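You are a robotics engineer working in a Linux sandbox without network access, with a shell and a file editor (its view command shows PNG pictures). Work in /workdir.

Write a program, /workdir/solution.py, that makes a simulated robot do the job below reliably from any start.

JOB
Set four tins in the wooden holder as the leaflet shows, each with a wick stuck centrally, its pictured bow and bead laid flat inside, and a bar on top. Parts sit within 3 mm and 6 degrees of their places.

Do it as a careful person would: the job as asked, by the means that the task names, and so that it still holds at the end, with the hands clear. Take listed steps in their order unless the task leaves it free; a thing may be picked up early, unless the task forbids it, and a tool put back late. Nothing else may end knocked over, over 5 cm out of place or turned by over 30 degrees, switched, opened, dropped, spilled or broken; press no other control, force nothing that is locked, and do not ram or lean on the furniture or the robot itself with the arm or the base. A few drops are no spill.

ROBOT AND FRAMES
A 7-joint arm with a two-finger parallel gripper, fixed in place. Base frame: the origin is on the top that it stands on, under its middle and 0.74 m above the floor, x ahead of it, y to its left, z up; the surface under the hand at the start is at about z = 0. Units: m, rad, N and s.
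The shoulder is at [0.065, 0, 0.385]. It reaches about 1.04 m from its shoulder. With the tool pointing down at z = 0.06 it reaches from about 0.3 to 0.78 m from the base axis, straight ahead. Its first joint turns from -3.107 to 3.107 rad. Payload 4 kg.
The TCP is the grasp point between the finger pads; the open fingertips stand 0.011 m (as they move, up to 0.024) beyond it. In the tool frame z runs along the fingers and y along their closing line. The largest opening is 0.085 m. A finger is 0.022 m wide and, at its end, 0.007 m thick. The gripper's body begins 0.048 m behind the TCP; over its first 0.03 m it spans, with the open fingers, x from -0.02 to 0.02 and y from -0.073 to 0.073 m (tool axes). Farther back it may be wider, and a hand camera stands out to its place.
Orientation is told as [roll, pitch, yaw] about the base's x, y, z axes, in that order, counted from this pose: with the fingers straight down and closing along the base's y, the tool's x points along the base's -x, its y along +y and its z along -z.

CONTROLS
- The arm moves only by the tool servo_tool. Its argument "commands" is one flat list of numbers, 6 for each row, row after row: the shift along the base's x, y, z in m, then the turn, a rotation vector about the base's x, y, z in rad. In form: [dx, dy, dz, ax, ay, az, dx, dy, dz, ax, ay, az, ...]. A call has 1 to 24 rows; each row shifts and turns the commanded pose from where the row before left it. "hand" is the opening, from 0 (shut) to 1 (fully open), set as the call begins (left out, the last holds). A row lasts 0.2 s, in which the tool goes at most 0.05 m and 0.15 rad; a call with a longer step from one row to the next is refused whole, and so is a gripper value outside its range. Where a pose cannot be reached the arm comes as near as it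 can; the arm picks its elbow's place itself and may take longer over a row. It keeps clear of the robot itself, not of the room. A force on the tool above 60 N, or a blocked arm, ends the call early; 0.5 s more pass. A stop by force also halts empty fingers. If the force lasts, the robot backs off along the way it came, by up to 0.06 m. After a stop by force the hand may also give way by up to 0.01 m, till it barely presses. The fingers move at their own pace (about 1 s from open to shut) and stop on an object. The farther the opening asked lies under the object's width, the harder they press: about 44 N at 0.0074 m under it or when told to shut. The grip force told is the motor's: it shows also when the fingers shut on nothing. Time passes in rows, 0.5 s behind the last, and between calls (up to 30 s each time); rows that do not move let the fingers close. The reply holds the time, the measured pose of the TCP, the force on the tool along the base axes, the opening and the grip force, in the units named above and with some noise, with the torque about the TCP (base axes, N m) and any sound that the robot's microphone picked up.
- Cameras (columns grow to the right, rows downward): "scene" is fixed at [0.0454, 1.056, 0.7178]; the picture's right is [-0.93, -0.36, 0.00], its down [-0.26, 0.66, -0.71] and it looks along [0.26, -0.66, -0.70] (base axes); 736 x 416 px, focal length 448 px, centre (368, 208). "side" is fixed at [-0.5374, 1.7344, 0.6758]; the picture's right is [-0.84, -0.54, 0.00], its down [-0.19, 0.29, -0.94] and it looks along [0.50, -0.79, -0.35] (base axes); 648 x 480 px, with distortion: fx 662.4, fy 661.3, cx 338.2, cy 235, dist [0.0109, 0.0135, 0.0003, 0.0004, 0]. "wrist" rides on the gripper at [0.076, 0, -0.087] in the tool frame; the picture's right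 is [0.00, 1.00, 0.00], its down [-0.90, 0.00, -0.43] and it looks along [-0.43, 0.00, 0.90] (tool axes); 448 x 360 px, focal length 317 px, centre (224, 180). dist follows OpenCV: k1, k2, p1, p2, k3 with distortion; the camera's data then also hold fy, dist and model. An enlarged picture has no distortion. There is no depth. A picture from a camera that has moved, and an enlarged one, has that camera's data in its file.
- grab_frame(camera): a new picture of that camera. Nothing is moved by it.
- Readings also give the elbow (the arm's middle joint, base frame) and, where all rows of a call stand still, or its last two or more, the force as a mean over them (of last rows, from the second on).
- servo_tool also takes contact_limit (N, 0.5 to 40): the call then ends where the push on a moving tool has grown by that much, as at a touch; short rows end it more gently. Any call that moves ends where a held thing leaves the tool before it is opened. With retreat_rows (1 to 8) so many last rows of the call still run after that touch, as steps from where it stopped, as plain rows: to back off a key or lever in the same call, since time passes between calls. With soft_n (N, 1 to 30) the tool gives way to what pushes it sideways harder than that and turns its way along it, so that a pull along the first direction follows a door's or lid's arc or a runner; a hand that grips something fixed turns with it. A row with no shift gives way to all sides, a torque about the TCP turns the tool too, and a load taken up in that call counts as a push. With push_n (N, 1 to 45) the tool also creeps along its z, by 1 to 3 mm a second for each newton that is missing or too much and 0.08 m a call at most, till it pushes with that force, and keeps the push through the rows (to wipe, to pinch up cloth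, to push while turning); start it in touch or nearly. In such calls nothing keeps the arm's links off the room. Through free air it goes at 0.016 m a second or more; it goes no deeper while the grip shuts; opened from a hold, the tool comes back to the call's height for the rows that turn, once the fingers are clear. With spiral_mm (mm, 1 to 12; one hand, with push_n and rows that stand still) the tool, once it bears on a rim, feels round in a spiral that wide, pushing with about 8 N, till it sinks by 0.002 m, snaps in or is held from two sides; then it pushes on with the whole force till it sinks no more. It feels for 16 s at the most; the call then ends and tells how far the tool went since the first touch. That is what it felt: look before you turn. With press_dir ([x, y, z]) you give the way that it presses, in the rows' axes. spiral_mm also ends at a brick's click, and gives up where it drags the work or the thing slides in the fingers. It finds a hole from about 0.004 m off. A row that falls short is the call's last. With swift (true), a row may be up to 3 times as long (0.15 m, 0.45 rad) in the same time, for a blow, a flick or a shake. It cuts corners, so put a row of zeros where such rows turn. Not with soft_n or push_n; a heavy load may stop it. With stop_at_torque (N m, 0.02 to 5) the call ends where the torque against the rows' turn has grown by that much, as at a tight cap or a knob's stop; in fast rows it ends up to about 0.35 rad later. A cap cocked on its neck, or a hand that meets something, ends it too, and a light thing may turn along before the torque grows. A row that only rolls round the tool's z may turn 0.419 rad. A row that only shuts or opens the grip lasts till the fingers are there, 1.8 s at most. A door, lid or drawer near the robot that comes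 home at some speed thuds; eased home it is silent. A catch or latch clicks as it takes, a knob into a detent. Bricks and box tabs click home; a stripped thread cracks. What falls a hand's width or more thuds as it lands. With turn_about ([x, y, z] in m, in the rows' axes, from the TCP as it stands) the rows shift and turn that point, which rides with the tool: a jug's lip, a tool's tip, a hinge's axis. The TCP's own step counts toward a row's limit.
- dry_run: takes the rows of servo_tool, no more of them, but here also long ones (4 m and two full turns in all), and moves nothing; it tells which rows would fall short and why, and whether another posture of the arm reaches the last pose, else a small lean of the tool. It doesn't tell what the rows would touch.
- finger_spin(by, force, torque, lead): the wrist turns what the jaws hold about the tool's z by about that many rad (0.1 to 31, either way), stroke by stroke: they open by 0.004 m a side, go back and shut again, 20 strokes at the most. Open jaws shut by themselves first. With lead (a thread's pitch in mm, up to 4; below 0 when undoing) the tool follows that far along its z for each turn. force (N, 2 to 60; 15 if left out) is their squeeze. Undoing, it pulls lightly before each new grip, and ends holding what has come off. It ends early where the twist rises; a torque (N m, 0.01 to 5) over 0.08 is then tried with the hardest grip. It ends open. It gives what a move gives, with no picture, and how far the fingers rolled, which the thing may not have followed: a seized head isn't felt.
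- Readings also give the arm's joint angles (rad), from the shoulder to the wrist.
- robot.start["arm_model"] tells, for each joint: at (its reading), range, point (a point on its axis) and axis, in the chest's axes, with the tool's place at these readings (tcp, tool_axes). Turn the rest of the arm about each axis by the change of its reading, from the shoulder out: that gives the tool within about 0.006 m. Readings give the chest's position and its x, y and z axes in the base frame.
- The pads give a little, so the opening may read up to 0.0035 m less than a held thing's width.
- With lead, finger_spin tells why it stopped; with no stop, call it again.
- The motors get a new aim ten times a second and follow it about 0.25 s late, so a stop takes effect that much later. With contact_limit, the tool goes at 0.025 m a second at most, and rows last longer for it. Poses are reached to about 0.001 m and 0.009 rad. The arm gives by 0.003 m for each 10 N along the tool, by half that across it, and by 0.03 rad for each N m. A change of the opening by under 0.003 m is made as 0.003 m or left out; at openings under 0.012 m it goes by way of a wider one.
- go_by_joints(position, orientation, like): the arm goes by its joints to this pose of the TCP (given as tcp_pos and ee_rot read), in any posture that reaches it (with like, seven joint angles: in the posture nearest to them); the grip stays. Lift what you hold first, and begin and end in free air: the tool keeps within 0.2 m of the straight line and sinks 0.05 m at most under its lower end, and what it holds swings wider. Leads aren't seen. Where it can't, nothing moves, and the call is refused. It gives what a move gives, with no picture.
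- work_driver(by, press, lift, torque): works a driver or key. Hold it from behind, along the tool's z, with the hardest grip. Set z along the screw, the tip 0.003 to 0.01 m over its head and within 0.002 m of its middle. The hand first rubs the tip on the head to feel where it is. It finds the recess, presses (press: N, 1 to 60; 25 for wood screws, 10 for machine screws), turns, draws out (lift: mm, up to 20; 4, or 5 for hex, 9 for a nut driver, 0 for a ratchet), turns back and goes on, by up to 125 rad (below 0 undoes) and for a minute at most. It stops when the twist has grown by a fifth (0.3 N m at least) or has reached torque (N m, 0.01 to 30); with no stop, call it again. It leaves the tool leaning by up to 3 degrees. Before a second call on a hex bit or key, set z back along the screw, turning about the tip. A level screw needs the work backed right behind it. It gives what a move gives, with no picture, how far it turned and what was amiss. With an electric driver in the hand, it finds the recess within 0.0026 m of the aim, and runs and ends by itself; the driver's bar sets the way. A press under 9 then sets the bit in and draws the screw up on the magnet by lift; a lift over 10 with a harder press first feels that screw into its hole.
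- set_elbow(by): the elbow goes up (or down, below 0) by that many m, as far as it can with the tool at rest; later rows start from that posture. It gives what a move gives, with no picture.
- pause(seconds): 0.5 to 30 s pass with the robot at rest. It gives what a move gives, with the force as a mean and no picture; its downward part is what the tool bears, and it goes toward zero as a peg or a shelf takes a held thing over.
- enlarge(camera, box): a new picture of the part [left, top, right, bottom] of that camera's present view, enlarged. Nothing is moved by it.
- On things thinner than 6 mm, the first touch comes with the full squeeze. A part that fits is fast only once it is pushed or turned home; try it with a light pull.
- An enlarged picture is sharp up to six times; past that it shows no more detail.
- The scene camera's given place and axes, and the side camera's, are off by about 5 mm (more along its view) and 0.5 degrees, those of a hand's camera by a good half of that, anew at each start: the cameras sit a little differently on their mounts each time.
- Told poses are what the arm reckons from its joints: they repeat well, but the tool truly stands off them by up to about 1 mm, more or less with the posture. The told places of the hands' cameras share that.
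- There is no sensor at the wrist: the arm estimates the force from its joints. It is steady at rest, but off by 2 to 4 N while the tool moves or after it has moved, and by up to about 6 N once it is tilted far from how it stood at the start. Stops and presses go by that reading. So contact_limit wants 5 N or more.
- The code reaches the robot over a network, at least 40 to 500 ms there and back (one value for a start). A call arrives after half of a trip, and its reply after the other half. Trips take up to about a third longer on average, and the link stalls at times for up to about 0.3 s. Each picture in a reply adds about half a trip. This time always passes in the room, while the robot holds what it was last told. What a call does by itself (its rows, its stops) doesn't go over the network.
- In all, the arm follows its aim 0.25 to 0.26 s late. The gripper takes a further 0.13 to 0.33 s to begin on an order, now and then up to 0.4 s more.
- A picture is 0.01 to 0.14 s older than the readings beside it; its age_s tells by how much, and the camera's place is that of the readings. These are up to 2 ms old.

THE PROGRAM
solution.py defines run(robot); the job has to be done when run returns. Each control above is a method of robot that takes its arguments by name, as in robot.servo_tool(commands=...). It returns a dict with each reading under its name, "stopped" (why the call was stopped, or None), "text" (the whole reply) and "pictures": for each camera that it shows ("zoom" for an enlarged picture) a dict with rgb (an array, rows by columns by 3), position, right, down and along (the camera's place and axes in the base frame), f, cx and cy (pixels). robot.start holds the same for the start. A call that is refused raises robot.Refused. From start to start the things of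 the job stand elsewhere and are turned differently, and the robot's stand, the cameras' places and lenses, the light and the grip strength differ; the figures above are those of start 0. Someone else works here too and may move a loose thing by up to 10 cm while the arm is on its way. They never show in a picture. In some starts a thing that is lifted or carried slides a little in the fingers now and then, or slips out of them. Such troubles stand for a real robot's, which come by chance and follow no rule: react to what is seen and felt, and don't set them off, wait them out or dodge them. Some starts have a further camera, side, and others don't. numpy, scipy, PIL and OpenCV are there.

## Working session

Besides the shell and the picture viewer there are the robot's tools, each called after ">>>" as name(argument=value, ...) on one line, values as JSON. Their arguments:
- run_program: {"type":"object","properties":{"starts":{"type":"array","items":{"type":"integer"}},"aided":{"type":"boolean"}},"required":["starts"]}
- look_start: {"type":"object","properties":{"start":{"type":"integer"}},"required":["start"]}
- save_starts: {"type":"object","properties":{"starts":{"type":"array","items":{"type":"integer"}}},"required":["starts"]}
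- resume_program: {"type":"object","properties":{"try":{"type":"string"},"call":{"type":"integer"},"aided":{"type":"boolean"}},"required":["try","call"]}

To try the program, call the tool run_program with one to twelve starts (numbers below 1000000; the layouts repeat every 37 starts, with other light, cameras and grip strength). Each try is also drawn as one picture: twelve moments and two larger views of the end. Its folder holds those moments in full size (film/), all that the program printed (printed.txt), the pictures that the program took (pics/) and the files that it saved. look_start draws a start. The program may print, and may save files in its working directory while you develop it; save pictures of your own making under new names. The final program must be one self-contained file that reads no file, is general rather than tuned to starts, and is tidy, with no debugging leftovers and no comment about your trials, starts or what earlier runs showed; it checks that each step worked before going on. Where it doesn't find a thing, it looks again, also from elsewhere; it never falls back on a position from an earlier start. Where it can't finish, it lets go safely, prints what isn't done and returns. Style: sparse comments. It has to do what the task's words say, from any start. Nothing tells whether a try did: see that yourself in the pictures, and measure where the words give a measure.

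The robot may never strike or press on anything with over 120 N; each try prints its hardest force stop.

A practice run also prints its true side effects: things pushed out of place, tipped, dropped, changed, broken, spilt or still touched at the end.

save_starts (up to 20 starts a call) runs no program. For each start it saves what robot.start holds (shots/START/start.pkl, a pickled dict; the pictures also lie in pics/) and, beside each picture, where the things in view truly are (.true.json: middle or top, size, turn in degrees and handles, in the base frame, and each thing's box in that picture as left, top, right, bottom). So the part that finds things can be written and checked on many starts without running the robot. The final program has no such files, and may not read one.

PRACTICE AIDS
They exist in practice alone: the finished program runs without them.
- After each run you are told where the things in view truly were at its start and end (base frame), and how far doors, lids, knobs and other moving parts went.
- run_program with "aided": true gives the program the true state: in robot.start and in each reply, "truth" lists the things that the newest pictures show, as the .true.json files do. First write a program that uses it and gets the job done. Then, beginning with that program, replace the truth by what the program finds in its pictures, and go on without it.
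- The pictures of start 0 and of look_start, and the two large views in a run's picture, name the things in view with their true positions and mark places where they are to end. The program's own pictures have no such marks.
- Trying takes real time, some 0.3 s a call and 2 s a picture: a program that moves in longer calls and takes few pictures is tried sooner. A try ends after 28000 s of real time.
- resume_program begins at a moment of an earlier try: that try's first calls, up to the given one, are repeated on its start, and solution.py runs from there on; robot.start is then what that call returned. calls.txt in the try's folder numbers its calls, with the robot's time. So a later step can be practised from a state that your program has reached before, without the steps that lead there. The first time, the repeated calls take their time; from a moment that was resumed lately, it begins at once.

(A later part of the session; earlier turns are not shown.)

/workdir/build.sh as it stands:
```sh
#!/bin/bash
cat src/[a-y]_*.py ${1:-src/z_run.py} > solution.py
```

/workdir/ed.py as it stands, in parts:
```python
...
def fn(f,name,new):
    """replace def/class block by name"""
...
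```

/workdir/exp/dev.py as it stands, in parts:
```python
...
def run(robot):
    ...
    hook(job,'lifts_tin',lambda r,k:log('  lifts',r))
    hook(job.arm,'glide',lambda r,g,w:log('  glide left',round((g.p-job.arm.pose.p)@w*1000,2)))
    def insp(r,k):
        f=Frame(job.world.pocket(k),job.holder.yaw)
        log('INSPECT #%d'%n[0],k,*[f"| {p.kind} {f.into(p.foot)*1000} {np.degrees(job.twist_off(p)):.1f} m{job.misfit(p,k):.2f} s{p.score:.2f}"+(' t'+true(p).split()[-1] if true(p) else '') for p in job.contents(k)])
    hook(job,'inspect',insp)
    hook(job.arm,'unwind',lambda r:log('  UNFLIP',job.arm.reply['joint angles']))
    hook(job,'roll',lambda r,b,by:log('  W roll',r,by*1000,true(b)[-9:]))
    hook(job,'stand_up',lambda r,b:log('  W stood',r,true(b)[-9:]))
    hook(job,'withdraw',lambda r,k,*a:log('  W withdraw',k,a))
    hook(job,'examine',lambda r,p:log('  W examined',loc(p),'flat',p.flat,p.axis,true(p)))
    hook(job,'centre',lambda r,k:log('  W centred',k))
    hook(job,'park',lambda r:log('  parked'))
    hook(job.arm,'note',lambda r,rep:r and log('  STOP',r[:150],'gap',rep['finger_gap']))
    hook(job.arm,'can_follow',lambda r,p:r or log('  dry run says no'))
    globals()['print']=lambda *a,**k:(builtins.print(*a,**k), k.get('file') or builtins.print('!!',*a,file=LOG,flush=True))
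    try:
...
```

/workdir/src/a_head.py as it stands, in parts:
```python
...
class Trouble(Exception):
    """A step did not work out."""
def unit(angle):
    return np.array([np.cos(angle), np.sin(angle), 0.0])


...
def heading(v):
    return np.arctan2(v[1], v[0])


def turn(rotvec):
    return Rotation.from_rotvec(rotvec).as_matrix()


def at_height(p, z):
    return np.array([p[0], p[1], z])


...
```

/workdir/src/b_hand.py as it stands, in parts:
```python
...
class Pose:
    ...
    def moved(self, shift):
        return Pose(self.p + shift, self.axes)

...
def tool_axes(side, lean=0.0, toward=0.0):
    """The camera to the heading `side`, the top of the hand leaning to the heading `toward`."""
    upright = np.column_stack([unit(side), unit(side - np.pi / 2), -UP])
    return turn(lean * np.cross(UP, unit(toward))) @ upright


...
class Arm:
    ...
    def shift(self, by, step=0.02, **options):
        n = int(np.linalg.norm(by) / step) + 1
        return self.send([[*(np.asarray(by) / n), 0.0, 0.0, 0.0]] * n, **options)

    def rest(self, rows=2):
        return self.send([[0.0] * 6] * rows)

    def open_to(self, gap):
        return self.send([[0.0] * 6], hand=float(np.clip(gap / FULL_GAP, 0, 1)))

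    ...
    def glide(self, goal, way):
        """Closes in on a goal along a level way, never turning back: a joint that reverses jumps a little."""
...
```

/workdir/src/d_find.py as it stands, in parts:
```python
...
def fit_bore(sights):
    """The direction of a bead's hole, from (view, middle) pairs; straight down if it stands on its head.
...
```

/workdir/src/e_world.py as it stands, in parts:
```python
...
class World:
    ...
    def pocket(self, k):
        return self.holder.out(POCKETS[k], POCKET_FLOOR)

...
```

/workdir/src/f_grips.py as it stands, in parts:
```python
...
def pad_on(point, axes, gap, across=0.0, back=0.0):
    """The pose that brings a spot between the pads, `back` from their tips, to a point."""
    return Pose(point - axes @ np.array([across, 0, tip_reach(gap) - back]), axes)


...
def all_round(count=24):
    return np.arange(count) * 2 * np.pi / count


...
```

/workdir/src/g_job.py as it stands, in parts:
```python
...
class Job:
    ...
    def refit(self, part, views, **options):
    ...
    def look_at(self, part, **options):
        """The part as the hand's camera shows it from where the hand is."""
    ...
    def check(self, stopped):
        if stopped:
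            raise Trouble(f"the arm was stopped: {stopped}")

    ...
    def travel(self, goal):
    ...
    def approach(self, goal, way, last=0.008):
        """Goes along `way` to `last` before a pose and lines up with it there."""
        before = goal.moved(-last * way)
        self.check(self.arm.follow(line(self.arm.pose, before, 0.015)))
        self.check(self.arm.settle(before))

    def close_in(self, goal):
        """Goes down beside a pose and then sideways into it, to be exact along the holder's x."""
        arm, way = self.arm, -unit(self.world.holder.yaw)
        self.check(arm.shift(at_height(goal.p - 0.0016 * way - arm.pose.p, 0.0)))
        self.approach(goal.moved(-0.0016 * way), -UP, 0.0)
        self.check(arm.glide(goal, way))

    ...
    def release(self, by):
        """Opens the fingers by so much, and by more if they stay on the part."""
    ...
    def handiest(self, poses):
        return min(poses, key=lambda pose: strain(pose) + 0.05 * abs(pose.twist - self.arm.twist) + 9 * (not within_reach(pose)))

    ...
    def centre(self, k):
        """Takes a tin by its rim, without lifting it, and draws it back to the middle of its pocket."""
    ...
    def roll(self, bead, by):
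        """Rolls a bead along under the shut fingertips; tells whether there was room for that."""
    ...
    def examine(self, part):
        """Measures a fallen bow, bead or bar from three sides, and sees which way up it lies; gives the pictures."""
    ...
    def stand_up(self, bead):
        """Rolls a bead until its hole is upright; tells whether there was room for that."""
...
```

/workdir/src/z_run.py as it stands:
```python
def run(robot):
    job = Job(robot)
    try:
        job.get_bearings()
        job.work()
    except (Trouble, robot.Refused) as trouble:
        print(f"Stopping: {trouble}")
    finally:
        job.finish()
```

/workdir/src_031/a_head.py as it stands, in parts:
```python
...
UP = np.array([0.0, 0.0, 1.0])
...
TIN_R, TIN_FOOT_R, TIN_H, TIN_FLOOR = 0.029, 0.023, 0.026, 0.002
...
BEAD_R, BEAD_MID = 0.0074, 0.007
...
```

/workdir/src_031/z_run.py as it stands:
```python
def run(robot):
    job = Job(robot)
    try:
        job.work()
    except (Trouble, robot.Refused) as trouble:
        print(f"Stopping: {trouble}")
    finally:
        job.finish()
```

```bash
cd /workdir && cat src/d_find.py | sed -n 1,300p
```

```text
# ---------------------------------------------------------------- finding the parts

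@dataclass(eq=False)
class Part:
    kind: str
    foot: np.ndarray  # the middle of its underside
    yaw: float = 0.0  # along a bar; from a bow's tails to its knot
    axis: np.ndarray = field(default_factory=UP.copy)  # from a wick's tab to its tip
    tone: np.ndarray = None
    score: float = 0.0
    placed: bool = False
    flat: bool = True  # whether a bow, a bead or a bar is known to be right side up

    @property
    def frame(self):
        return Frame(self.foot, self.yaw)

    @property
    def middle(self):
        return self.foot + self.axis * {"tin": TIN_H, "wick": WICK_H, "bar": BAR_H, "bow": BOW_H, "bead": 2 * BEAD_MID}[self.kind] / 2

    @property
    def lying(self):
        return self.axis[2] < 0.7

    @property
    def leaning(self):
        return self.axis[2] < np.cos(0.06)


class Palette:
    """The tones of the bench, the wood, the labels' paper and their inks, in this light."""

    def __init__(self, views, holder):
        grid = Grid(holder, 0.28, 0.001)
        tones, count = mosaic(views, grid, HOLDER_TOP, lambda view: view.tone)

        def middle(mask):
            return np.median(tones[mask & (count > 0)], axis=0)

        self.bench = middle(abs(grid.local).max(-1) > 0.11)
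        self.wood = middle(holder_pattern(grid.local) > 0)
        inks = [[ndimage.binary_erosion(mask) for mask in label_ink(grid.local - label)] for label in LABELS]
        self.inks = {"bead": [middle(disc) for disc, _ in inks], "bow": [middle(symbol) for _, symbol in inks]}
        paper = tones[np.any([np.all(abs(grid.local - label) < LABEL_HALF, -1) for label in LABELS], 0)]
        self.paper = np.median(paper[paper[:, 0] > np.percentile(paper[:, 0], 70)], axis=0)

    @staticmethod
    def off(view, tone):
        return np.hypot(view.tone[..., 1] - tone[1], view.tone[..., 2] - tone[2])

    def bare(self, view):
        return ramp(self.off(view, self.bench), 0.1, 0.06)

    def wooden(self, view):
        return ramp(self.off(view, self.wood), 0.24, 0.14)

    def grey(self, view):
        return ramp(self.off(view, self.paper), 0.2, 0.15) * (1 - self.bare(view))

    def creamy(self, view):
        return ramp(self.off(view, self.paper + [0, -0.01, -0.1]), 0.3, 0.15)

    def gaudy(self, view):
        plain = np.minimum.reduce([self.off(view, tone) for tone in (self.bench, self.wood, self.paper)])
        dark = np.median(view.tone[::4, ::4, 0]) - view.tone[..., 0]
        return np.maximum(ramp(plain, 0.17, 0.3), ramp(dark, 0.5, 0.8))


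def mean_under(image, mask):
    kernel = np.float32(mask)
    return cv2.filter2D(image, -1, kernel / kernel.sum(), borderType=cv2.BORDER_REPLICATE)


def summits(scores, least, spacing):
    """(row, column) of the local maxima above `least`, the best first."""
    rows, cols = np.nonzero((scores > least) & (scores == ndimage.maximum_filter(scores, 5)))
    found = []
    for k in np.argsort(-scores[rows, cols])[:3000]:
        if all(np.hypot(rows[k] - r, cols[k] - c) > spacing for r, c in found):
            found.append((rows[k], cols[k]))
    return found


def best_turn(step, half, yaws, score):
    """For each cell the best of score(local) over the yaws, and that yaw."""
    patch = Grid(Frame(np.zeros(3)), half, step).points(0)
    best, angle = None, 0.0
    for yaw in yaws:
        scores = score(Frame(np.zeros(3), yaw).into(patch))
        best = scores if best is None else np.maximum(best, scores)
        angle = np.where(scores >= best, yaw, angle)
    return best, angle


def inside(local, half):
    return np.all(abs(local) <= half, -1)


def spot_tins(views, area, palette):
    grid = Grid(*area, 0.002)
    grey, count = mosaic(views, grid, 0.022, palette.grey)
    grey[count == 0] = 1
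    radius = np.linalg.norm(Grid(grid.frame, 0.04, grid.step).local, axis=-1)
    scores = mean_under(grey, radius < 0.025) - mean_under(grey, (radius > 0.032) & (radius < 0.038))
    return [Part("tin", grid.place(col, row), score=scores[row, col]) for row, col in summits(scores, 0.5, 20)]


def spot_bars(views, area, palette, holder):
    grid = Grid(*area, 0.0015)
    wood, _ = mosaic(views, grid, 0.009, palette.wooden)
    local = holder.into(grid.points(0))
    wood[np.all((local > HOLDER_LOW - 0.001) & (local < HOLDER_HIGH + 0.001), -1)] = 0
    scores, yaws = best_turn(grid.step, 0.047, np.radians(np.arange(0, 180, 5)), lambda local: (
        mean_under(wood, inside(local, BAR_HALF))
        - mean_under(wood, inside(local, BAR_HALF + 0.007) & ~inside(local, BAR_HALF + 0.002))))
    return [Part("bar", grid.place(col, row), grid.frame.yaw + yaws[row, col], flat=False)
            for row, col in summits(scores, 0.58, 12)]


def spot_trinkets(views, area, palette, holder):
    """Bows and beads, told apart by their shape."""
    grid = Grid(*area, 0.0008)
    gaudy, _ = mosaic(views, grid, 0.009, palette.gaudy)
    tones, _ = mosaic(views, grid, 0.009, lambda view: view.tone)
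    blobs, _ = ndimage.label(cv2.morphologyEx(np.uint8(gaudy > 0.5), cv2.MORPH_OPEN, np.ones((3, 3))))
    found = []
    for k, box in enumerate(ndimage.find_objects(blobs), 1):
        mask = ndimage.binary_fill_holes(blobs[box] == k)
        if not 110e-6 < mask.sum() * grid.step ** 2 < 340e-6:
            continue
        cells = np.argwhere(mask)[:, ::-1] + [box[1].start, box[0].start]
        sizes, ways = np.linalg.eigh(np.cov(cells.T * grid.step))
        short, long = np.sqrt(sizes)
        foot = grid.place(*cells.mean(0))
        if any(inside(holder.into(foot) - label, LABEL_HALF) for label in LABELS) or short < 0.0023 or long > 0.008:
            continue
        tone = np.median(tones[box][ndimage.binary_erosion(mask)], axis=0)
        found.append(Part("bow" if long > 1.3 * short else "bead", foot, grid.frame.yaw + heading(ways[:, 0]), tone=tone))
    return found


def ridge(middle, left, right):
    """How much the middle stands out from both its sides, from 0 to 1."""
    weights = np.float32([1, 4, 4])
    strength = np.maximum(((middle - left) * (middle - right)) @ weights, 0)
    return strength / (strength + 0.06 ** 2)


def spot_standing_wicks(views, area, palette):
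    """An upright line runs toward the point below the camera in every picture."""
    grid = Grid(*area, 0.001)
    total, count = 0.0, 0.0
    for view in views:
        pixels = np.float32(np.indices(view.free.shape)[::-1]).transpose(1, 2, 0)
        away = pixels - view.project(at_height(view.position, 0.0))
        side = away[..., ::-1] * [1, -1] / (np.linalg.norm(away, axis=-1, keepdims=True) + 1e-6)
        side = np.float32(side * 0.0025 * view.scale(view.ray_to(view.centre, 0.03)))
        sides = (cv2.remap(view.tone, np.float32(pixels + s * side), None, cv2.INTER_LINEAR,
                           borderMode=cv2.BORDER_REPLICATE) for s in (1, -1))
        lines = cv2.dilate(ridge(view.tone, *sides) * palette.creamy(view), np.ones((3, 3)))
        heights = np.linspace(0.017, 0.052, 6)
        seen = (view.warp(grid, heights[0], view.free) > 0.99) & (view.warp(grid, heights[-1], view.free) > 0.99)
        total = total + seen * np.mean([view.warp(grid, z, lines) for z in heights], axis=0) ** 2
        count = count + seen
    scores = np.float32(total / (count + 0.5))
    return [Part("wick", grid.place(col, row), score=scores[row, col]) for row, col in summits(scores, 0.2, 5)]


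def spot_lying_wicks(views, area, palette):
    """Thin, level lines of about a wick's length; either end may be the tab."""
    found = []
    for view in views:
        grid = Grid(Frame(view.ray_to(view.centre, 0.0)), 0.16, 0.0008)
        tone = view.warp(grid, 0.006, view.tone)
        gate = ndimage.binary_erosion(view.warp(grid, 0.006, view.free) > 0.99, iterations=5)
        gate = gate * view.warp(grid, 0.006, palette.creamy(view))
        patch = Grid(grid.frame, 0.04, grid.step).points(0)
        best, angle = np.zeros(grid.shape, np.float32), np.zeros(grid.shape)
        for yaw in np.radians(np.arange(0, 180, 6)):
            side = unit(yaw + np.pi / 2)[:2] * 0.0024 / grid.step
            lines = ridge(tone, *(cv2.warpAffine(tone, np.c_[np.eye(2), s * side], grid.shape) for s in (1, -1))) * gate
            along, across = np.moveaxis(Frame(grid.frame.origin, yaw).into(patch), -1, 0)
            scores = (mean_under(lines, (abs(across) < 0.0005) & (abs(along) < 0.021))
                      - 1.5 * mean_under(lines, (abs(across) < 0.0005) & (abs(abs(along) - 0.036) < 0.004)))
            angle = np.where(scores > best, yaw, angle)
            best = np.maximum(best, scores)
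        for row, col in summits(best, 0.4, 15):
            middle, axis = grid.place(col, row, 0.006), unit(angle[row, col])
            if abs(area[0].into(middle)).max() < area[1]:
                found.append(Part("wick", middle - axis * WICK_H / 2, axis=axis, score=best[row, col]))
    return found


def square_to(axis):
    """Two unit vectors at right angles to an axis."""
    first = np.cross(axis, UP if abs(axis[2]) < 0.7 else unit(0))
    return np.array([first, np.cross(axis, first)]) / np.linalg.norm(first)


def circle(axis, radius, n):
    return ring(radius, 0, n)[:, :2] @ square_to(axis)


def tab_ring(foot, axis, n):
    return foot + 0.0008 * axis + circle(axis, TAB_R, n)


def loop(points):
    """A closed curve as points and tangents."""
    return points, np.roll(points, -1, 0) - np.roll(points, 1, 0)


LINE, EDGE, HUE = None, (1, 6, 6), (0.05, 6, 6)


def trace(view, points, tangents, mark, reach):
    """Looks across an outline for a thin LINE, an EDGE or a change of HUE; gives pixels, normals and weights."""
    pixels = view.project(points)
    along = view.project(points + 1e-4 * tangents / np.linalg.norm(tangents, axis=1, keepdims=True)) - pixels
    scale, step = view.scale(points.mean(0)), 0.0002
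    length = np.linalg.norm(along, axis=1)
    normals = along[:, ::-1] * [1, -1] / (length[:, None] + 1e-9)
    pad, n = 13, int(round(reach / step))
    offsets = np.arange(-n - pad, n + pad + 1) * step
    probes = np.float32(np.clip(pixels[:, None] + normals[:, None] * (offsets * scale)[:, None], -9, 9e3))
    tone = cv2.remap(view.tone, probes, None, cv2.INTER_LINEAR)
    usable = cv2.remap(view.free, probes, None, cv2.INTER_LINEAR).min(1) > 0.99
    if mark is LINE:
        middle, side = ndimage.uniform_filter1d(tone, 9, axis=1), ndimage.uniform_filter1d(tone, 3, axis=1)
        strength = ((middle - np.roll(side, 11, 1)) * (middle - np.roll(side, -11, 1))) @ [1, 4, 4]
        usable &= length > 0.17e-4 * scale
    else:
        width = max(2, int(round(1 / scale / step)))
        strength = ((np.roll(tone, width, 1) - np.roll(tone, -width, 1)) ** 2 * mark).sum(-1)
    strength, offsets = np.sqrt(np.maximum(strength, 0))[:, pad - 1:1 - pad], offsets[pad - 1:1 - pad]
    tops = (strength[:, 1:-1] >= strength[:, :-2]) & (strength[:, 1:-1] >= strength[:, 2:])
    k = 1 + np.argmax(tops * strength[:, 1:-1] * (1 - 0.6 * (offsets[1:-1] / reach) ** 2), axis=1)
    rows = np.arange(len(k))
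    a, top, b = (strength[rows, k + d] for d in (-1, 0, 1))
    found = offsets[k] + step * np.clip(0.5 * (b - a) / np.maximum(2 * top - a - b, 1e-9), -1, 1)
    weights = tops[rows, k - 1] * ramp(top, 0.04, 0.14)
    return pixels + normals * (found * scale)[:, None], normals / scale, np.where(usable, weights, np.nan)


def fit_outline(views, model, start, spread, reaches):
    """Fits model(x, view), a list of (points, tangents, mark), to the pictures.

    Gives x and, for each item of the list, the share of it that the pictures bear out.
    """
    x = start = np.array(start, float)
    if not views:
        return x, [0.0, 0.0]
    for reach in reaches:
        traces = [[trace(view, *curve, reach) for curve in model(x, view)] for view in views]
        weights = np.nan_to_num(np.concatenate([t[2] for row in traces for t in row]))

        def misses(y):
            return np.concatenate([((view.project(curve[0]) - t[0]) * t[1]).sum(1)
                                   for view, row in zip(views, traces) for curve, t in zip(model(y, view), row)])

        miss = misses(x)
        slopes = np.column_stack([(misses(x + 0.01 * d) - miss) * 100 for d in np.diag(spread)])
        step = np.zeros(len(x))
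        for _ in range(8):
            trust = weights / (1 + ((miss + slopes @ step) / max(0.0003, reach / 3)) ** 2) ** 2 / 0.0008 ** 2
            step = -np.linalg.solve((slopes.T * trust) @ slopes + np.eye(len(x)),
                                    (slopes.T * trust) @ miss + (x - start) / spread)
        x = x + step * spread
    shares = []
    for curves in zip(*[[trace(view, *curve, 0.0008)[2] for curve in model(x, view)] for view in views]):
        weights = np.concatenate(curves)
        shares.append(np.nansum(weights) / max(np.isfinite(weights).sum(), 0.4 * len(curves[0])))
    return x, shares


def showing(views, point):
    """The views that show a place, the steepest first."""
    views = [view for view in views if view.sees(point + ring(0.006, 0, 4)).all()]
    return sorted(views, key=lambda view: apart(view.position, point))


def tipped(axis, by):
    """The axis tipped by two small angles."""
    axis = axis + np.asarray(by) @ square_to(axis)
    return axis / np.linalg.norm(axis)


def stem_line(foot, axis, spots):
    return foot + np.outer(spots, axis), np.tile(axis, (len(spots), 1)), LINE


def fit_wick(views, wick, reaches=(0.003, 0.0015, 0.001), lift=0.003, sway=0.03, held=False):
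    """The wick as the pictures show it, scored by its tab and, unless the fingers hide that, its stem."""
    def model(x, view):
        axis = tipped(wick.axis, x[3:])
        tab = (*loop(tab_ring(x[:3], axis, 32)), EDGE)
        return [tab] if held else [tab, stem_line(x[:3], axis, np.linspace(0.01, WICK_H - 0.003, 16))]

    x, shares = fit_outline(views, model, [*wick.foot, 0, 0], np.array([0.005, 0.005, lift, sway, sway]), reaches)
```

```bash
cd /workdir && cat src/d_find.py | sed -n 300,574p
```

```text
    x, shares = fit_outline(views, model, [*wick.foot, 0, 0], np.array([0.005, 0.005, lift, sway, sway]), reaches)
    axis = tipped(wick.axis, x[3:])
    return replace(wick, foot=x[:3], axis=axis, yaw=heading(axis) if wick.lying else wick.yaw, score=np.prod(shares))


def fit_tip(view, wick):
    """An upright wick by its tip, from above: parts beside it may hide its tab."""
    tip, along = loop(ring(STEM_R, WICK_H - 0.0004, 16))
    fits = [fit_outline([view], lambda x, view: [(at_height(x, wick.foot[2]) + tip, along, HUE)], wick.foot[:2] + by[:2],
                        np.array([0.002, 0.002]), (0.0012, 0.0008, 0.0005)) for by in [np.zeros(3), *ring(0.0015, 0, 6)]]
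    x, shares = max(fits, key=lambda fit: fit[1][0] - 30 * apart(fit[0], wick.foot))
    return replace(wick, foot=at_height(x, wick.foot[2]), score=ramp(shares[0], 0.4, 1))


def fit_lying_wick(views, wick):
    """Fits the stem, then looks along its line for the tab and the tip."""
    x, shares = fit_outline(views, lambda x, view: [stem_line(x[:3], tipped(wick.axis, x[3:]), np.linspace(-0.016, 0.016, 14))],
                            [*wick.middle, 0, 0], np.array([0.005, 0.005, 0.003, 0.1, 0.1]), (0.004, 0.002, 0.001))
    middle, axis = x[:3], tipped(wick.axis, x[3:])
    if shares[0] < 0.6 or not 0 < middle[2] < 0.025:
        return replace(wick, score=0.0)
    spots = np.arange(-55, 56) * 0.001
    across = np.cross(axis, UP)

    def borne_out(points, tangents, mark):
        points = (middle + points + spots[:, None, None] * axis).reshape(-1, 3)
        weights = np.array([trace(view, points, np.tile(tangents, (len(spots), 1)), mark, 0.0008)[2] for view in views])
        weights = weights.reshape(len(views), len(spots), -1)
        return np.nansum(weights, (0, 2)) / np.maximum(np.isfinite(weights).sum((0, 2)), 1)

    stem = borne_out(np.zeros((1, 3)), axis[None], LINE)
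    tab = borne_out(*loop(tab_ring(np.zeros(3), axis, 16)), EDGE)
    beside = borne_out(np.outer([-0.013, -0.011, 0.011, 0.013], across), np.tile(across, (4, 1)), EDGE)
    options = []
    for way in (1, -1):
        for k in range(11, 44):
            line_from_tab, at = stem[::way][k:], k if way > 0 else -1 - k
            score = (line_from_tab[10:51].mean() * tab[at] * (1 - 0.6 * beside[at])
                     * (1 - 0.8 * line_from_tab[57:65].mean()) * (1 - 0.8 * stem[::way][k - 11:k - 4].mean()))
            options.append((score, spots[at], way))
    score, spot, way = max(options)
    found = fit_wick(views, replace(wick, foot=middle + spot * axis, axis=way * axis), (0.0015, 0.001), 0.002, 0.05)
    return replace(found, score=score)


def fit_rim(views, tin, reaches=(0.005, 0.0025, 0.001)):
    rim, along = loop(ring(TIN_R, TIN_H - 0.0005, 60))
    x, shares = fit_outline(views, lambda x, view: [(at_height(x, tin.foot[2]) + rim, along, HUE)],
                            tin.foot[:2], np.array([0.01, 0.01]), reaches)
    return replace(tin, foot=at_height(x, tin.foot[2]), score=shares[0])


def fit_tin(views, tin):
    """Finds a tin by its rim. The rim's gleam pulls that fit aside, so the edge of the floor refines it."""
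    tin = fit_rim(views, tin)
    edge, along = loop(ring(FLOOR_R, TIN_FLOOR, 72))

    def shown(view):
        eye = view.position - tin.foot - edge
        return np.linalg.norm((edge + eye * (TIN_H - TIN_FLOOR) / eye[:, 2:])[:, :2], axis=1) < TIN_R - 0.0028

    x, _ = fit_outline([view for view in views if view.scale(tin.foot) > 2500 and shown(view).sum() > 20],
                       lambda x, view: [(at_height(x, tin.foot[2]) + edge[shown(view)], along[shown(view)], EDGE)],
                       tin.foot[:2], np.array([0.0012, 0.0012]), (0.0016, 0.0012, 0.0008))
    return replace(tin, foot=at_height(x, tin.foot[2]))


def fit_bar(views, bar):
    """Fits the edges of a bar's top and its hole."""
    def model(x, view):
        frame, top = Frame(x, x[2]), bar.foot[2] + BAR_H - 0.0008
        sides = frame.out(list(itertools.product(np.linspace(-0.034, 0.034, 16), (-BAR_HALF[1], BAR_HALF[1]))), top)
        ends = frame.out(list(itertools.product((-BAR_HALF[0], BAR_HALF[0]), (-0.004, 0, 0.004))), top)
        return [(sides, np.tile(unit(x[2]), (len(sides), 1)), EDGE), (*loop(frame.out([0, 0], top) + ring(0.0032, 0, 20)), EDGE),
                (ends, np.tile(unit(x[2] + np.pi / 2), (len(ends), 1)), EDGE)]

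    x, shares = fit_outline(views, model, [*bar.foot[:2], bar.yaw], np.array([0.01, 0.01, 0.2]), (0.0035, 0.002, 0.001))
    return replace(bar, foot=at_height(x, bar.foot[2]), yaw=x[2], score=min(shares[:2]))


def bar_edges():
    """Points on a bar's edges, from its middle, each with its tangent, its two faces and whether it marks the face."""
    (a, b), c, x, y, z = BAR_HALF, BAR_H / 2, *np.eye(3)
    rows = []
    for s, t in itertools.product((1, -1), repeat=2):
        for spot in np.linspace(0.003, 0.035, 8):
            under = c if spot > 0.031 else c - 0.003
            rows += [((s * spot, t * b, c - 0.0005), x, t * y, z, 0), ((s * spot, t * b, -under), x, t * y, -z, spot > 0.031)]
        rows += [((s * a, side, t * c), y, s * x, t * z, 0) for side in (-0.003, 0.003)]
        rows += [((s * a, t * b, height), z, s * x, t * y, 0) for height in (-0.003, 0.002)]
        rows += [((s * 0.0315, t * side, -c), y, -z, -z, 1) for side in (0.0015, 0.004)]
    for radius, height, face in ((0.0032, c, z), (0.0055, 0.003 - c, -z)):
        rows += [(point, tangent, face, face, 1) for point, tangent in zip(*loop(ring(radius, height, 16)))]
    return [np.array(column) for column in zip(*rows)]


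def fit_loose_bar(views, bar):
    """Fits a bar that may lie on any side, and may lean on something."""
    points, tangents, *faces, marks = bar_edges()
    fits = []
    for quarter, aside in itertools.product(range(4), (0, 0.0035, -0.0035)):
        def spin(x):
            return Rotation.from_euler("xyz", [quarter * np.pi / 2, x[4], x[3]]).as_matrix().T

        def model(x, view):
            sight = normal(view.position - bar.middle) @ spin(start).T
            shown = np.maximum(faces[0] @ sight, faces[1] @ sight) > 0.5
            return [(x[:3] + points[k] @ spin(x), tangents[k] @ spin(x), EDGE) for k in (shown & (marks == 0), shown & (marks == 1))]

        start = [*(bar.middle + aside * unit(bar.yaw + np.pi / 2)), bar.yaw, np.arcsin(bar.axis @ unit(bar.yaw))]
        x, shares = fit_outline(views, model, start, np.array([0.01, 0.01, 0.003, 0.2, 0.1]), (0.004, 0.0025, 0.0015, 0.001))
        fits.append((shares[0] * (1 + shares[1]) / 2, quarter, x, spin(x)[0]))
    score, quarter, x, along = max(fits, key=lambda fit: fit[0])
    axis = normal(UP - along[2] * along)
    bar = replace(bar, foot=x[:3] - axis * BAR_H / 2, yaw=x[3], axis=axis, score=np.sqrt(score))
    return replace(bar, flat=quarter == 0 and not bar.leaning)


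# Ellipsoids: middle (x, y, z), half-lengths, and turn about z. A bow's x runs from its tails to its knot.
BOW_LOBES = np.array([[0.0012, 0, 0.004, 0.0029, 0.0024, 0.004, 0]] + [
    [x, side * y, z, a, b, c, side * twist] for side in (1, -1) for x, y, z, a, b, c, twist in (
        (0.0, 0.0064, 0.0037, 0.003, 0.0049, 0.0036, 0.23),
        (0.003, 0.0061, 0.0037, 0.0031, 0.0052, 0.0036, -0.42),
        (-0.0036, 0.0037, 0.0024, 0.0016, 0.0038, 0.0018, 0.85))])
BEAD_LOBES = np.array([[0, 0, BEAD_MID, BEAD_R - 0.0002, BEAD_R - 0.0002, BEAD_R - 0.0003, 0]])


def cover(lobes, place, eye, rays):
    """How far each ray lies inside the shape, from 0 to 1."""
    frame, depth = Frame(place, place[3]), -np.ones(len(rays))
    for lobe in lobes:
        squash = turn(-UP * (frame.yaw + lobe[6])) / lobe[3:6, None]
        start, ways = squash @ (eye - frame.out(lobe[:2], place[2] + lobe[2])), rays @ squash.T
        miss = np.sqrt(np.maximum(start @ start - (ways @ start) ** 2 / (ways ** 2).sum(1), 0))
        depth = np.maximum(depth, (1 - miss) * lobe[3:6].mean())
    return 0.5 + 0.5 * np.tanh(depth / 0.0004)


def contour(lobes, part, view, hidden):
    """Points and tangents, from the part's foot, of its outline as a view shows it."""
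    place, points, tangents = np.append(part.foot, part.yaw), [], []
    for k, lobe in enumerate(lobes):
        stretch, middle = turn(UP * (part.yaw + lobe[6])) * lobe[3:6], part.frame.out(lobe[:2], part.foot[2] + lobe[2])
        eye = np.linalg.solve(stretch, view.position - middle)
        rim, along = loop(middle + circle(eye / np.linalg.norm(eye), 1.0, 24 if len(lobes) > 1 else 60) @ stretch.T)
        shown = cover(np.delete(lobes, k, 0), place, view.position, rim - view.position) < 0.1
        shown &= view.sample(rim, hidden) < 0.01
        points.append(rim[shown] - part.foot)
        tangents.append(along[shown])
    return np.vstack(points), np.vstack(tangents)


def coloured_like(part, tone, seen, palette):
    """How well each tone matches a bow's or a bead's, from 0 to 1; a black one stands out only by being dark."""
    vivid = np.linalg.norm((part.tone - palette.paper)[1:])
    alike = ramp(np.linalg.norm((tone - part.tone)[..., 1:], axis=-1) / max(vivid, 0.5), 0.55, 0.35)
    if vivid < 0.3:
        darkest, usual = np.percentile(tone[seen][:, 0], [3, 70])
        alike = alike * ramp((tone[..., 0] - darkest) / max(usual - darkest, 0.5), 0.55, 0.35) * (darkest < usual - 0.5)
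    return np.maximum(alike, ndimage.binary_fill_holes(alike > 0.5) & (alike <= 0.5))


def spot_near(view, place, radius, part, palette):
    """A bow or a bead, moved to the largest patch of its colour round a place."""
    grid = Grid(Frame(place), radius + 0.002, 0.0005)
    points = grid.points(part.middle[2])
    within = (np.linalg.norm(grid.local, axis=-1) < radius) & view.sees(points)
    if not within.any():
        return part
    alike = coloured_like(part, view.sample(points, view.tone), within, palette) * within
    blobs, count = ndimage.label(ndimage.binary_opening(alike > 0.5, np.ones((5, 5))))
    if not count:
        return part
    cells = np.argwhere(blobs == 1 + np.bincount(blobs.ravel())[1:].argmax())[:, ::-1]
    yaw = heading(np.linalg.eigh(np.cov(cells.T))[1][:, 0])
    return replace(part, foot=grid.place(*cells.mean(0), part.foot[2]), yaw=yaw)


class Silhouette:
    """Where pictures show the colour of a bow or a bead; wicks may stand before it."""

    def __init__(self, views, part, palette, wicks):
        self.z, self.sights, self.hidden, alike = part.foot[2], [], {}, [[]]
        points = Grid(Frame(part.foot), 0.018, 0.0005).points(part.middle[2])
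        for view in views:
            self.hidden[view] = hidden = np.zeros(view.free.shape, bool)
            for wick in wicks:
                if apart(wick.foot, view.position) < apart(part.foot, view.position) or wick.lying:
                    hidden |= view.outline(np.vstack([wick.foot + s * wick.axis + ring(0.002, 0, 8) for s in (0.004, WICK_H)]))
            seen = view.sees(points) & (view.sample(points, hidden) < 0.01)
            if seen.sum() >= 300:
                self.sights.append((view.position, (points - view.position)[seen]))
                alike.append(coloured_like(part, view.sample(points, view.tone), seen, palette)[seen])
        self.coloured = np.concatenate(alike)

    def shape(self, lobes, x):
        return np.concatenate([cover(lobes, np.array([x[0], x[1], self.z, x[2]]), *sight) for sight in self.sights])

    def fit(self, lobes, starts):
        return min((least_squares(lambda x: self.shape(lobes, x) - self.coloured, start, x_scale=[0.001, 0.001, 0.1], max_nfev=25)
                    for start in starts), key=lambda fit: fit.cost)


def lies_face_up(views, bow, palette, wicks):
    """On its back a bow holds its tails higher."""
    silhouette, raised = Silhouette(views, bow, palette, wicks), BOW_LOBES.copy()
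    raised[[3, 6], 2] += 0.003
    up, down = (silhouette.fit(lobes, [[*bow.foot[:2], bow.yaw]]).cost for lobes in (BOW_LOBES, raised))
    return down > 1.05 * up


def fit_trinket(views, part, palette, wicks=()):
    """Fits a bow or a bead, by its colour and, in close-ups, its outline."""
    lobes, silhouette = BOW_LOBES if part.kind == "bow" else BEAD_LOBES, Silhouette(views, part, palette, wicks)
    coloured, hidden, shape = silhouette.coloured, silhouette.hidden, partial(silhouette.shape, lobes)
    if not coloured.any():
        return replace(part, score=0.0)

    def by_outline(start):
        curves = {view: contour(lobes, replace(part, foot=at_height(start, part.foot[2]), yaw=start[2]), view, hidden[view])
                  for view in views}

        def model(x, view):
            spin = turn((x[2] - start[2]) * UP).T
            return [(at_height(x, part.foot[2]) + curves[view][0] @ spin, curves[view][1] @ spin, EDGE)]

        x, shares = fit_outline([view for view in views if len(curves[view][0]) > 8], model, start,
                                np.array([0.003, 0.003, 0.15 if part.kind == "bow" else 1e-4]), (0.0015, 0.001, 0.0007))
        return shares[0] * (shape(x) @ coloured) / max(shape(x).sum(), 1), x

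    starts = [np.array([*part.foot[:2], part.yaw + a]) for a in ((0, np.pi) if part.kind == "bow" else (0,))]
    x = silhouette.fit(lobes, starts).x
    if views[0].scale(part.foot) > 4000:
        score, x = max(by_outline(starts[0]), by_outline(x), key=lambda fit: fit[0])
    else:
        score = np.minimum(shape(x), coloured).sum() / np.maximum(shape(x), coloured).sum()
    return replace(part, foot=at_height(x, part.foot[2]), yaw=wrap(x[2]) if part.kind == "bow" else part.yaw, score=score)


def sees_through(view, bead):
    """Whether the grey floor shows through a bead's hole; a gleam is grey as well, but brighter."""
    grid = Grid(Frame(bead.foot), 0.005, 0.00025)
    rgb, radius = view.sample(grid.points(bead.middle[2])) + 10, np.linalg.norm(grid.local, axis=-1)
    body, middle = np.median(rgb[radius > 0.002], axis=0), rgb[radius < 0.0008]
    strong, weak = body.argmax(), body.argmin()
    dull = np.log(middle[:, strong] / middle[:, weak]) < 0.35 * np.log(body[strong] / body[weak])
    return (dull & (middle[:, strong] < 1.6 * body[strong])).sum() >= 3



def fit_bore(sights):
    """The direction of a bead's hole, from (view, middle) pairs; straight down if it stands on its head.

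    The hole's wall shows through the glass as two straight edges, less so from the underside, whose mouth is sharp.
    """
    tilts = lattice((-1.6, -1.6, 0), (1.6, 1.6, 0), 0.04)
    spins = Rotation.from_rotvec(tilts[np.linalg.norm(tilts, axis=1) < np.pi / 2]).as_matrix()
    axes, wall, mouth = spins[:, None, :, 2], 0.0, 0.0
    rim, round_rim = (curve @ spins.transpose(0, 2, 1) for curve in loop(ring(BORE_R + 0.0001, BEAD_MID - 0.0002, 20)))
    for view, middle in sights:
        scale, sight = view.scale(middle), normal(middle - view.position)
        tone = cv2.GaussianBlur(view.tone, (0, 0), 0.00012 * scale)
        slopes = (np.gradient(tone, axis=1) + 1j * np.gradient(tone, axis=0)) * 0.001 * scale
        grain = (slopes ** 2).sum(-1) / ((abs(slopes) ** 2).sum(-1) + 0.05 ** 2)

        def edginess(points, tangents):
            along = tangents @ view.axes[:2].T @ [1, 1j]
            seen = view.sample(middle + points, np.dstack([grain.real, grain.imag])) @ [1, 1j]
            return -(seen * (along ** 2 / (abs(along) + 1e-9)).conj()).real.mean(1)

        for side in (BORE_R, -BORE_R):
            wall = wall + edginess(side * normal(np.cross(axes, sight)) + np.linspace(-0.0052, 0.0052, 27)[:, None] * axes, axes)
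        mouth = mouth + edginess(rim, normal(round_rim)) * (axes[:, 0] @ sight < -0.5)
    k = np.argmax(wall + mouth + 0.2 * (axes[:, 0, 2] > 0.998))
    return -UP if axes[k, 0, 2] > 0.98 and wall[k] < 0.3 * mouth[k] else axes[k, 0]
```

```bash
cd /workdir && cat ed.py | head -20 && cat > /tmp/p.py <<'EOF'
import sys; sys.path.insert(0,'/workdir')
from ed import *
fn('b_hand','glide','''    def glide(self, goal, way):
        """Creeps up to a goal along a level way: the joints stick and jump, least so when they go on slowly."""
        by = (goal.p - self.pose.p) @ way
        for _ in range(8):
            stopped = by > 0 and self.shift(by * way, 0.00012)
            if stopped or (goal.p - self.pose.p) @ way < 0.00033:
                return stopped
            by = 0.0002
        return None
''')
fn('g_job','close_in','''    def close_in(self, goal):
        """Goes down beside a pose and then sideways into it, to be exact along the holder's x."""
        arm, way = self.arm, -unit(self.world.holder.yaw)
        for _ in range(3):
            self.check(arm.shift(at_height(goal.p - 0.0016 * way - arm.pose.p, 0.0)))
            self.approach(goal.moved(-0.0016 * way), -UP, 0.0)
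            self.check(arm.glide(goal, way))
            if abs((goal.p - arm.pose.p) @ way) < 0.00035:
                break
''')
fn('g_job','centre','''    def centre(self, k):
        """Shuts the fingers on a tin's rim, which pushes it back to the middle of its pocket."""
        arm, tin, way = self.arm, self.done["tin"][k], unit(self.holder.yaw)
        spot = at_height(self.world.pocket(k), tin.foot[2] + TIN_H - 0.0005)
        start = self.handiest([pad_on(spot, tool_axes(self.holder.yaw + side), 0.057, back=0.009) for side in (np.pi / 2, -np.pi / 2)])
        arm.open_to(0.066)
        self.travel(start.moved(0.045 * UP))
        self.approach(start, -UP, 0.0)
        goal = self.look_at(tin).foot - self.play[k]
        for retries in (2, 1, 0):
            arm.open_to(0.055)
            arm.rest(2)
            miss = np.clip((goal - self.look_at(tin).foot) @ way, -0.0015, 0.0015)
            self.release(0.008)
            if abs(miss) < 0.0003 or not retries:
                break
            self.close_in(arm.pose.moved(miss * way))
        self.check(arm.shift(0.05 * UP, 0.016))
''')
fn('g_job','stand_up','''    def stand_up(self, bead):
        """Rolls a bead until its hole is upright, as far as there is room for that. In the end either mouth may be up."""
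        top, was, radius = UP, None, BEAD_R - 0.0002
        for retries in range(11, -1, -1):
            views = self.examine(bead)
            bore = fit_bore([(view, self.refit(bead, [view]).middle) for view in views])
            bead.flat = (bore[2] if retries > 3 else abs(bore[2])) > 0.98
            if bead.flat:
                return
            if was is not None and retries > 3:
                top = turn(np.cross(UP, bead.foot - was) / radius) @ top
            top, was = -bore if bore[2] >= 0 and bore @ (top if retries > 3 else UP) < 0 else bore, bead.foot
            ways = all_round(8) if top[2] < -0.98 else [heading(top) + np.pi]
            if not any(self.roll(bead, 0.9 * radius * min(np.arccos(top[2]), 2.4) * unit(way)) for way in ways):
                return
        raise Trouble("a bead does not come upright")
''')
EOF
python /tmp/p.py && sed -i "s/hook(job,'stand_up',lambda r,b:log('  W stood',r,/hook(job,'stand_up',lambda r,b:log('  W stood',b.flat,/" exp/dev.py && cat exp/roll.py
```

```text
def sub(f,a,b,n=1):
    p=f'/workdir/src/{f}.py'; s=open(p).read()
    assert s.count(a)>=1, ('missing',f,a[:70])
    assert n!=1 or s.count(a)==1, ('dup',f,a[:70])
    open(p,'w').write(s.replace(a,b))
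def fn(f,name,new):
    """replace def/class block by name"""
    import re
    p=f'/workdir/src/{f}.py'; L=open(p).read().split('\n')
    idx=[i for i,l in enumerate(L) if re.match(r'\s*(def|class) '+name+r'\b',l)]
    assert len(idx)==1,(name,idx)
    i=idx[0]; ind=len(L[i])-len(L[i].lstrip()); j=i+1
    while j<len(L) and (not L[j].strip() or len(L[j])-len(L[j].lstrip())>ind): j+=1
    while not L[j-1].strip(): j-=1
    if not new.strip():
        while j<len(L) and not L[j].strip(): j+=1
        L[i:j]=[]
    else: L[i:j]=new.strip('\n').split('\n')
    open(p,'w').write('\n'.join(L))
def experiment(job, log):
    robot=job.robot; W=job.world
    def truth(p):
        T=robot.truth; T=T.get('things',[]) if isinstance(T,dict) else T or []
        T=[t for t in T if p.kind==t['name'].split()[-1]]
        t=min(T,key=lambda t:apart(t['centre'],p.middle)) if T else None
        return t if t and apart(t['centre'],p.middle)<0.015 else None
    def look(b,tag):
        e=b.foot.copy(); views=job.examine(b); t=truth(b)
        bore=fit_bore([(view, job.refit(b, [view]).middle) for view in views])
        log('W',tag,'moved',Frame(e,0).into(b.foot)*1000,'tilt',t and t['tilt'],'bore',bore,round(np.degrees(np.arccos(bore[2]))))
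    for b in W.of('bead'):
        job.examine(b)
        if truth(b): break
    job.take([b],None); job.park(); look(b,'parked')
    for deg in (60,60,60,143,37,90,45,45,-120,-30,-30):
        ok=job.roll(b,unit(0)*np.radians(deg)*0.0072); look(b,f'roll {deg} {ok}')
    for k in (0,2):
        job.step('tin',k)
        for want in (0.0009,-0.0009):
            job.play[k]=job.play[k]-want*unit(job.holder.yaw); job.centre(k); job.inspect(k)
            job.centre(k); job.inspect(k)
```

```bash
cd /workdir && cat > /tmp/p.py <<'EOF'
import sys; sys.path.insert(0,'/workdir')
from ed import *
fn('g_job','stand_up','''    def stand_up(self, bead):
        """Rolls a bead until its hole is upright, as far as there is room for that."""
        top, was, heads, radius = UP, bead.foot, 0, BEAD_R - 0.0002
        for _ in range(12):
            views = self.examine(bead)
            bore = fit_bore([(view, self.refit(bead, [view]).middle) for view in views])
            heads += bore[2] < 0
            bead.flat = bore[2] > 0.98 or heads > 2  # its two mouths may look alike
            if bead.flat:
                return
            top = turn(np.cross(UP, bead.foot - was) / radius) @ top
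            top, was = -bore if bore[2] >= 0 and bore @ top < 0 else bore, bead.foot
            ways = all_round(8) if top[2] < -0.98 else [heading(top) + np.pi]
            if not any(self.roll(bead, 0.9 * radius * min(np.arccos(top[2]), 2.4) * unit(way)) for way in ways):
                return
        raise Trouble("a bead does not come upright")
''')
EOF
python /tmp/p.py && ./build.sh exp/dev.py && python -c "import ast;ast.parse(open('solution.py').read())" && python -m pyflakes solution.py 2>/dev/null | head
```

```text
(no output)
```

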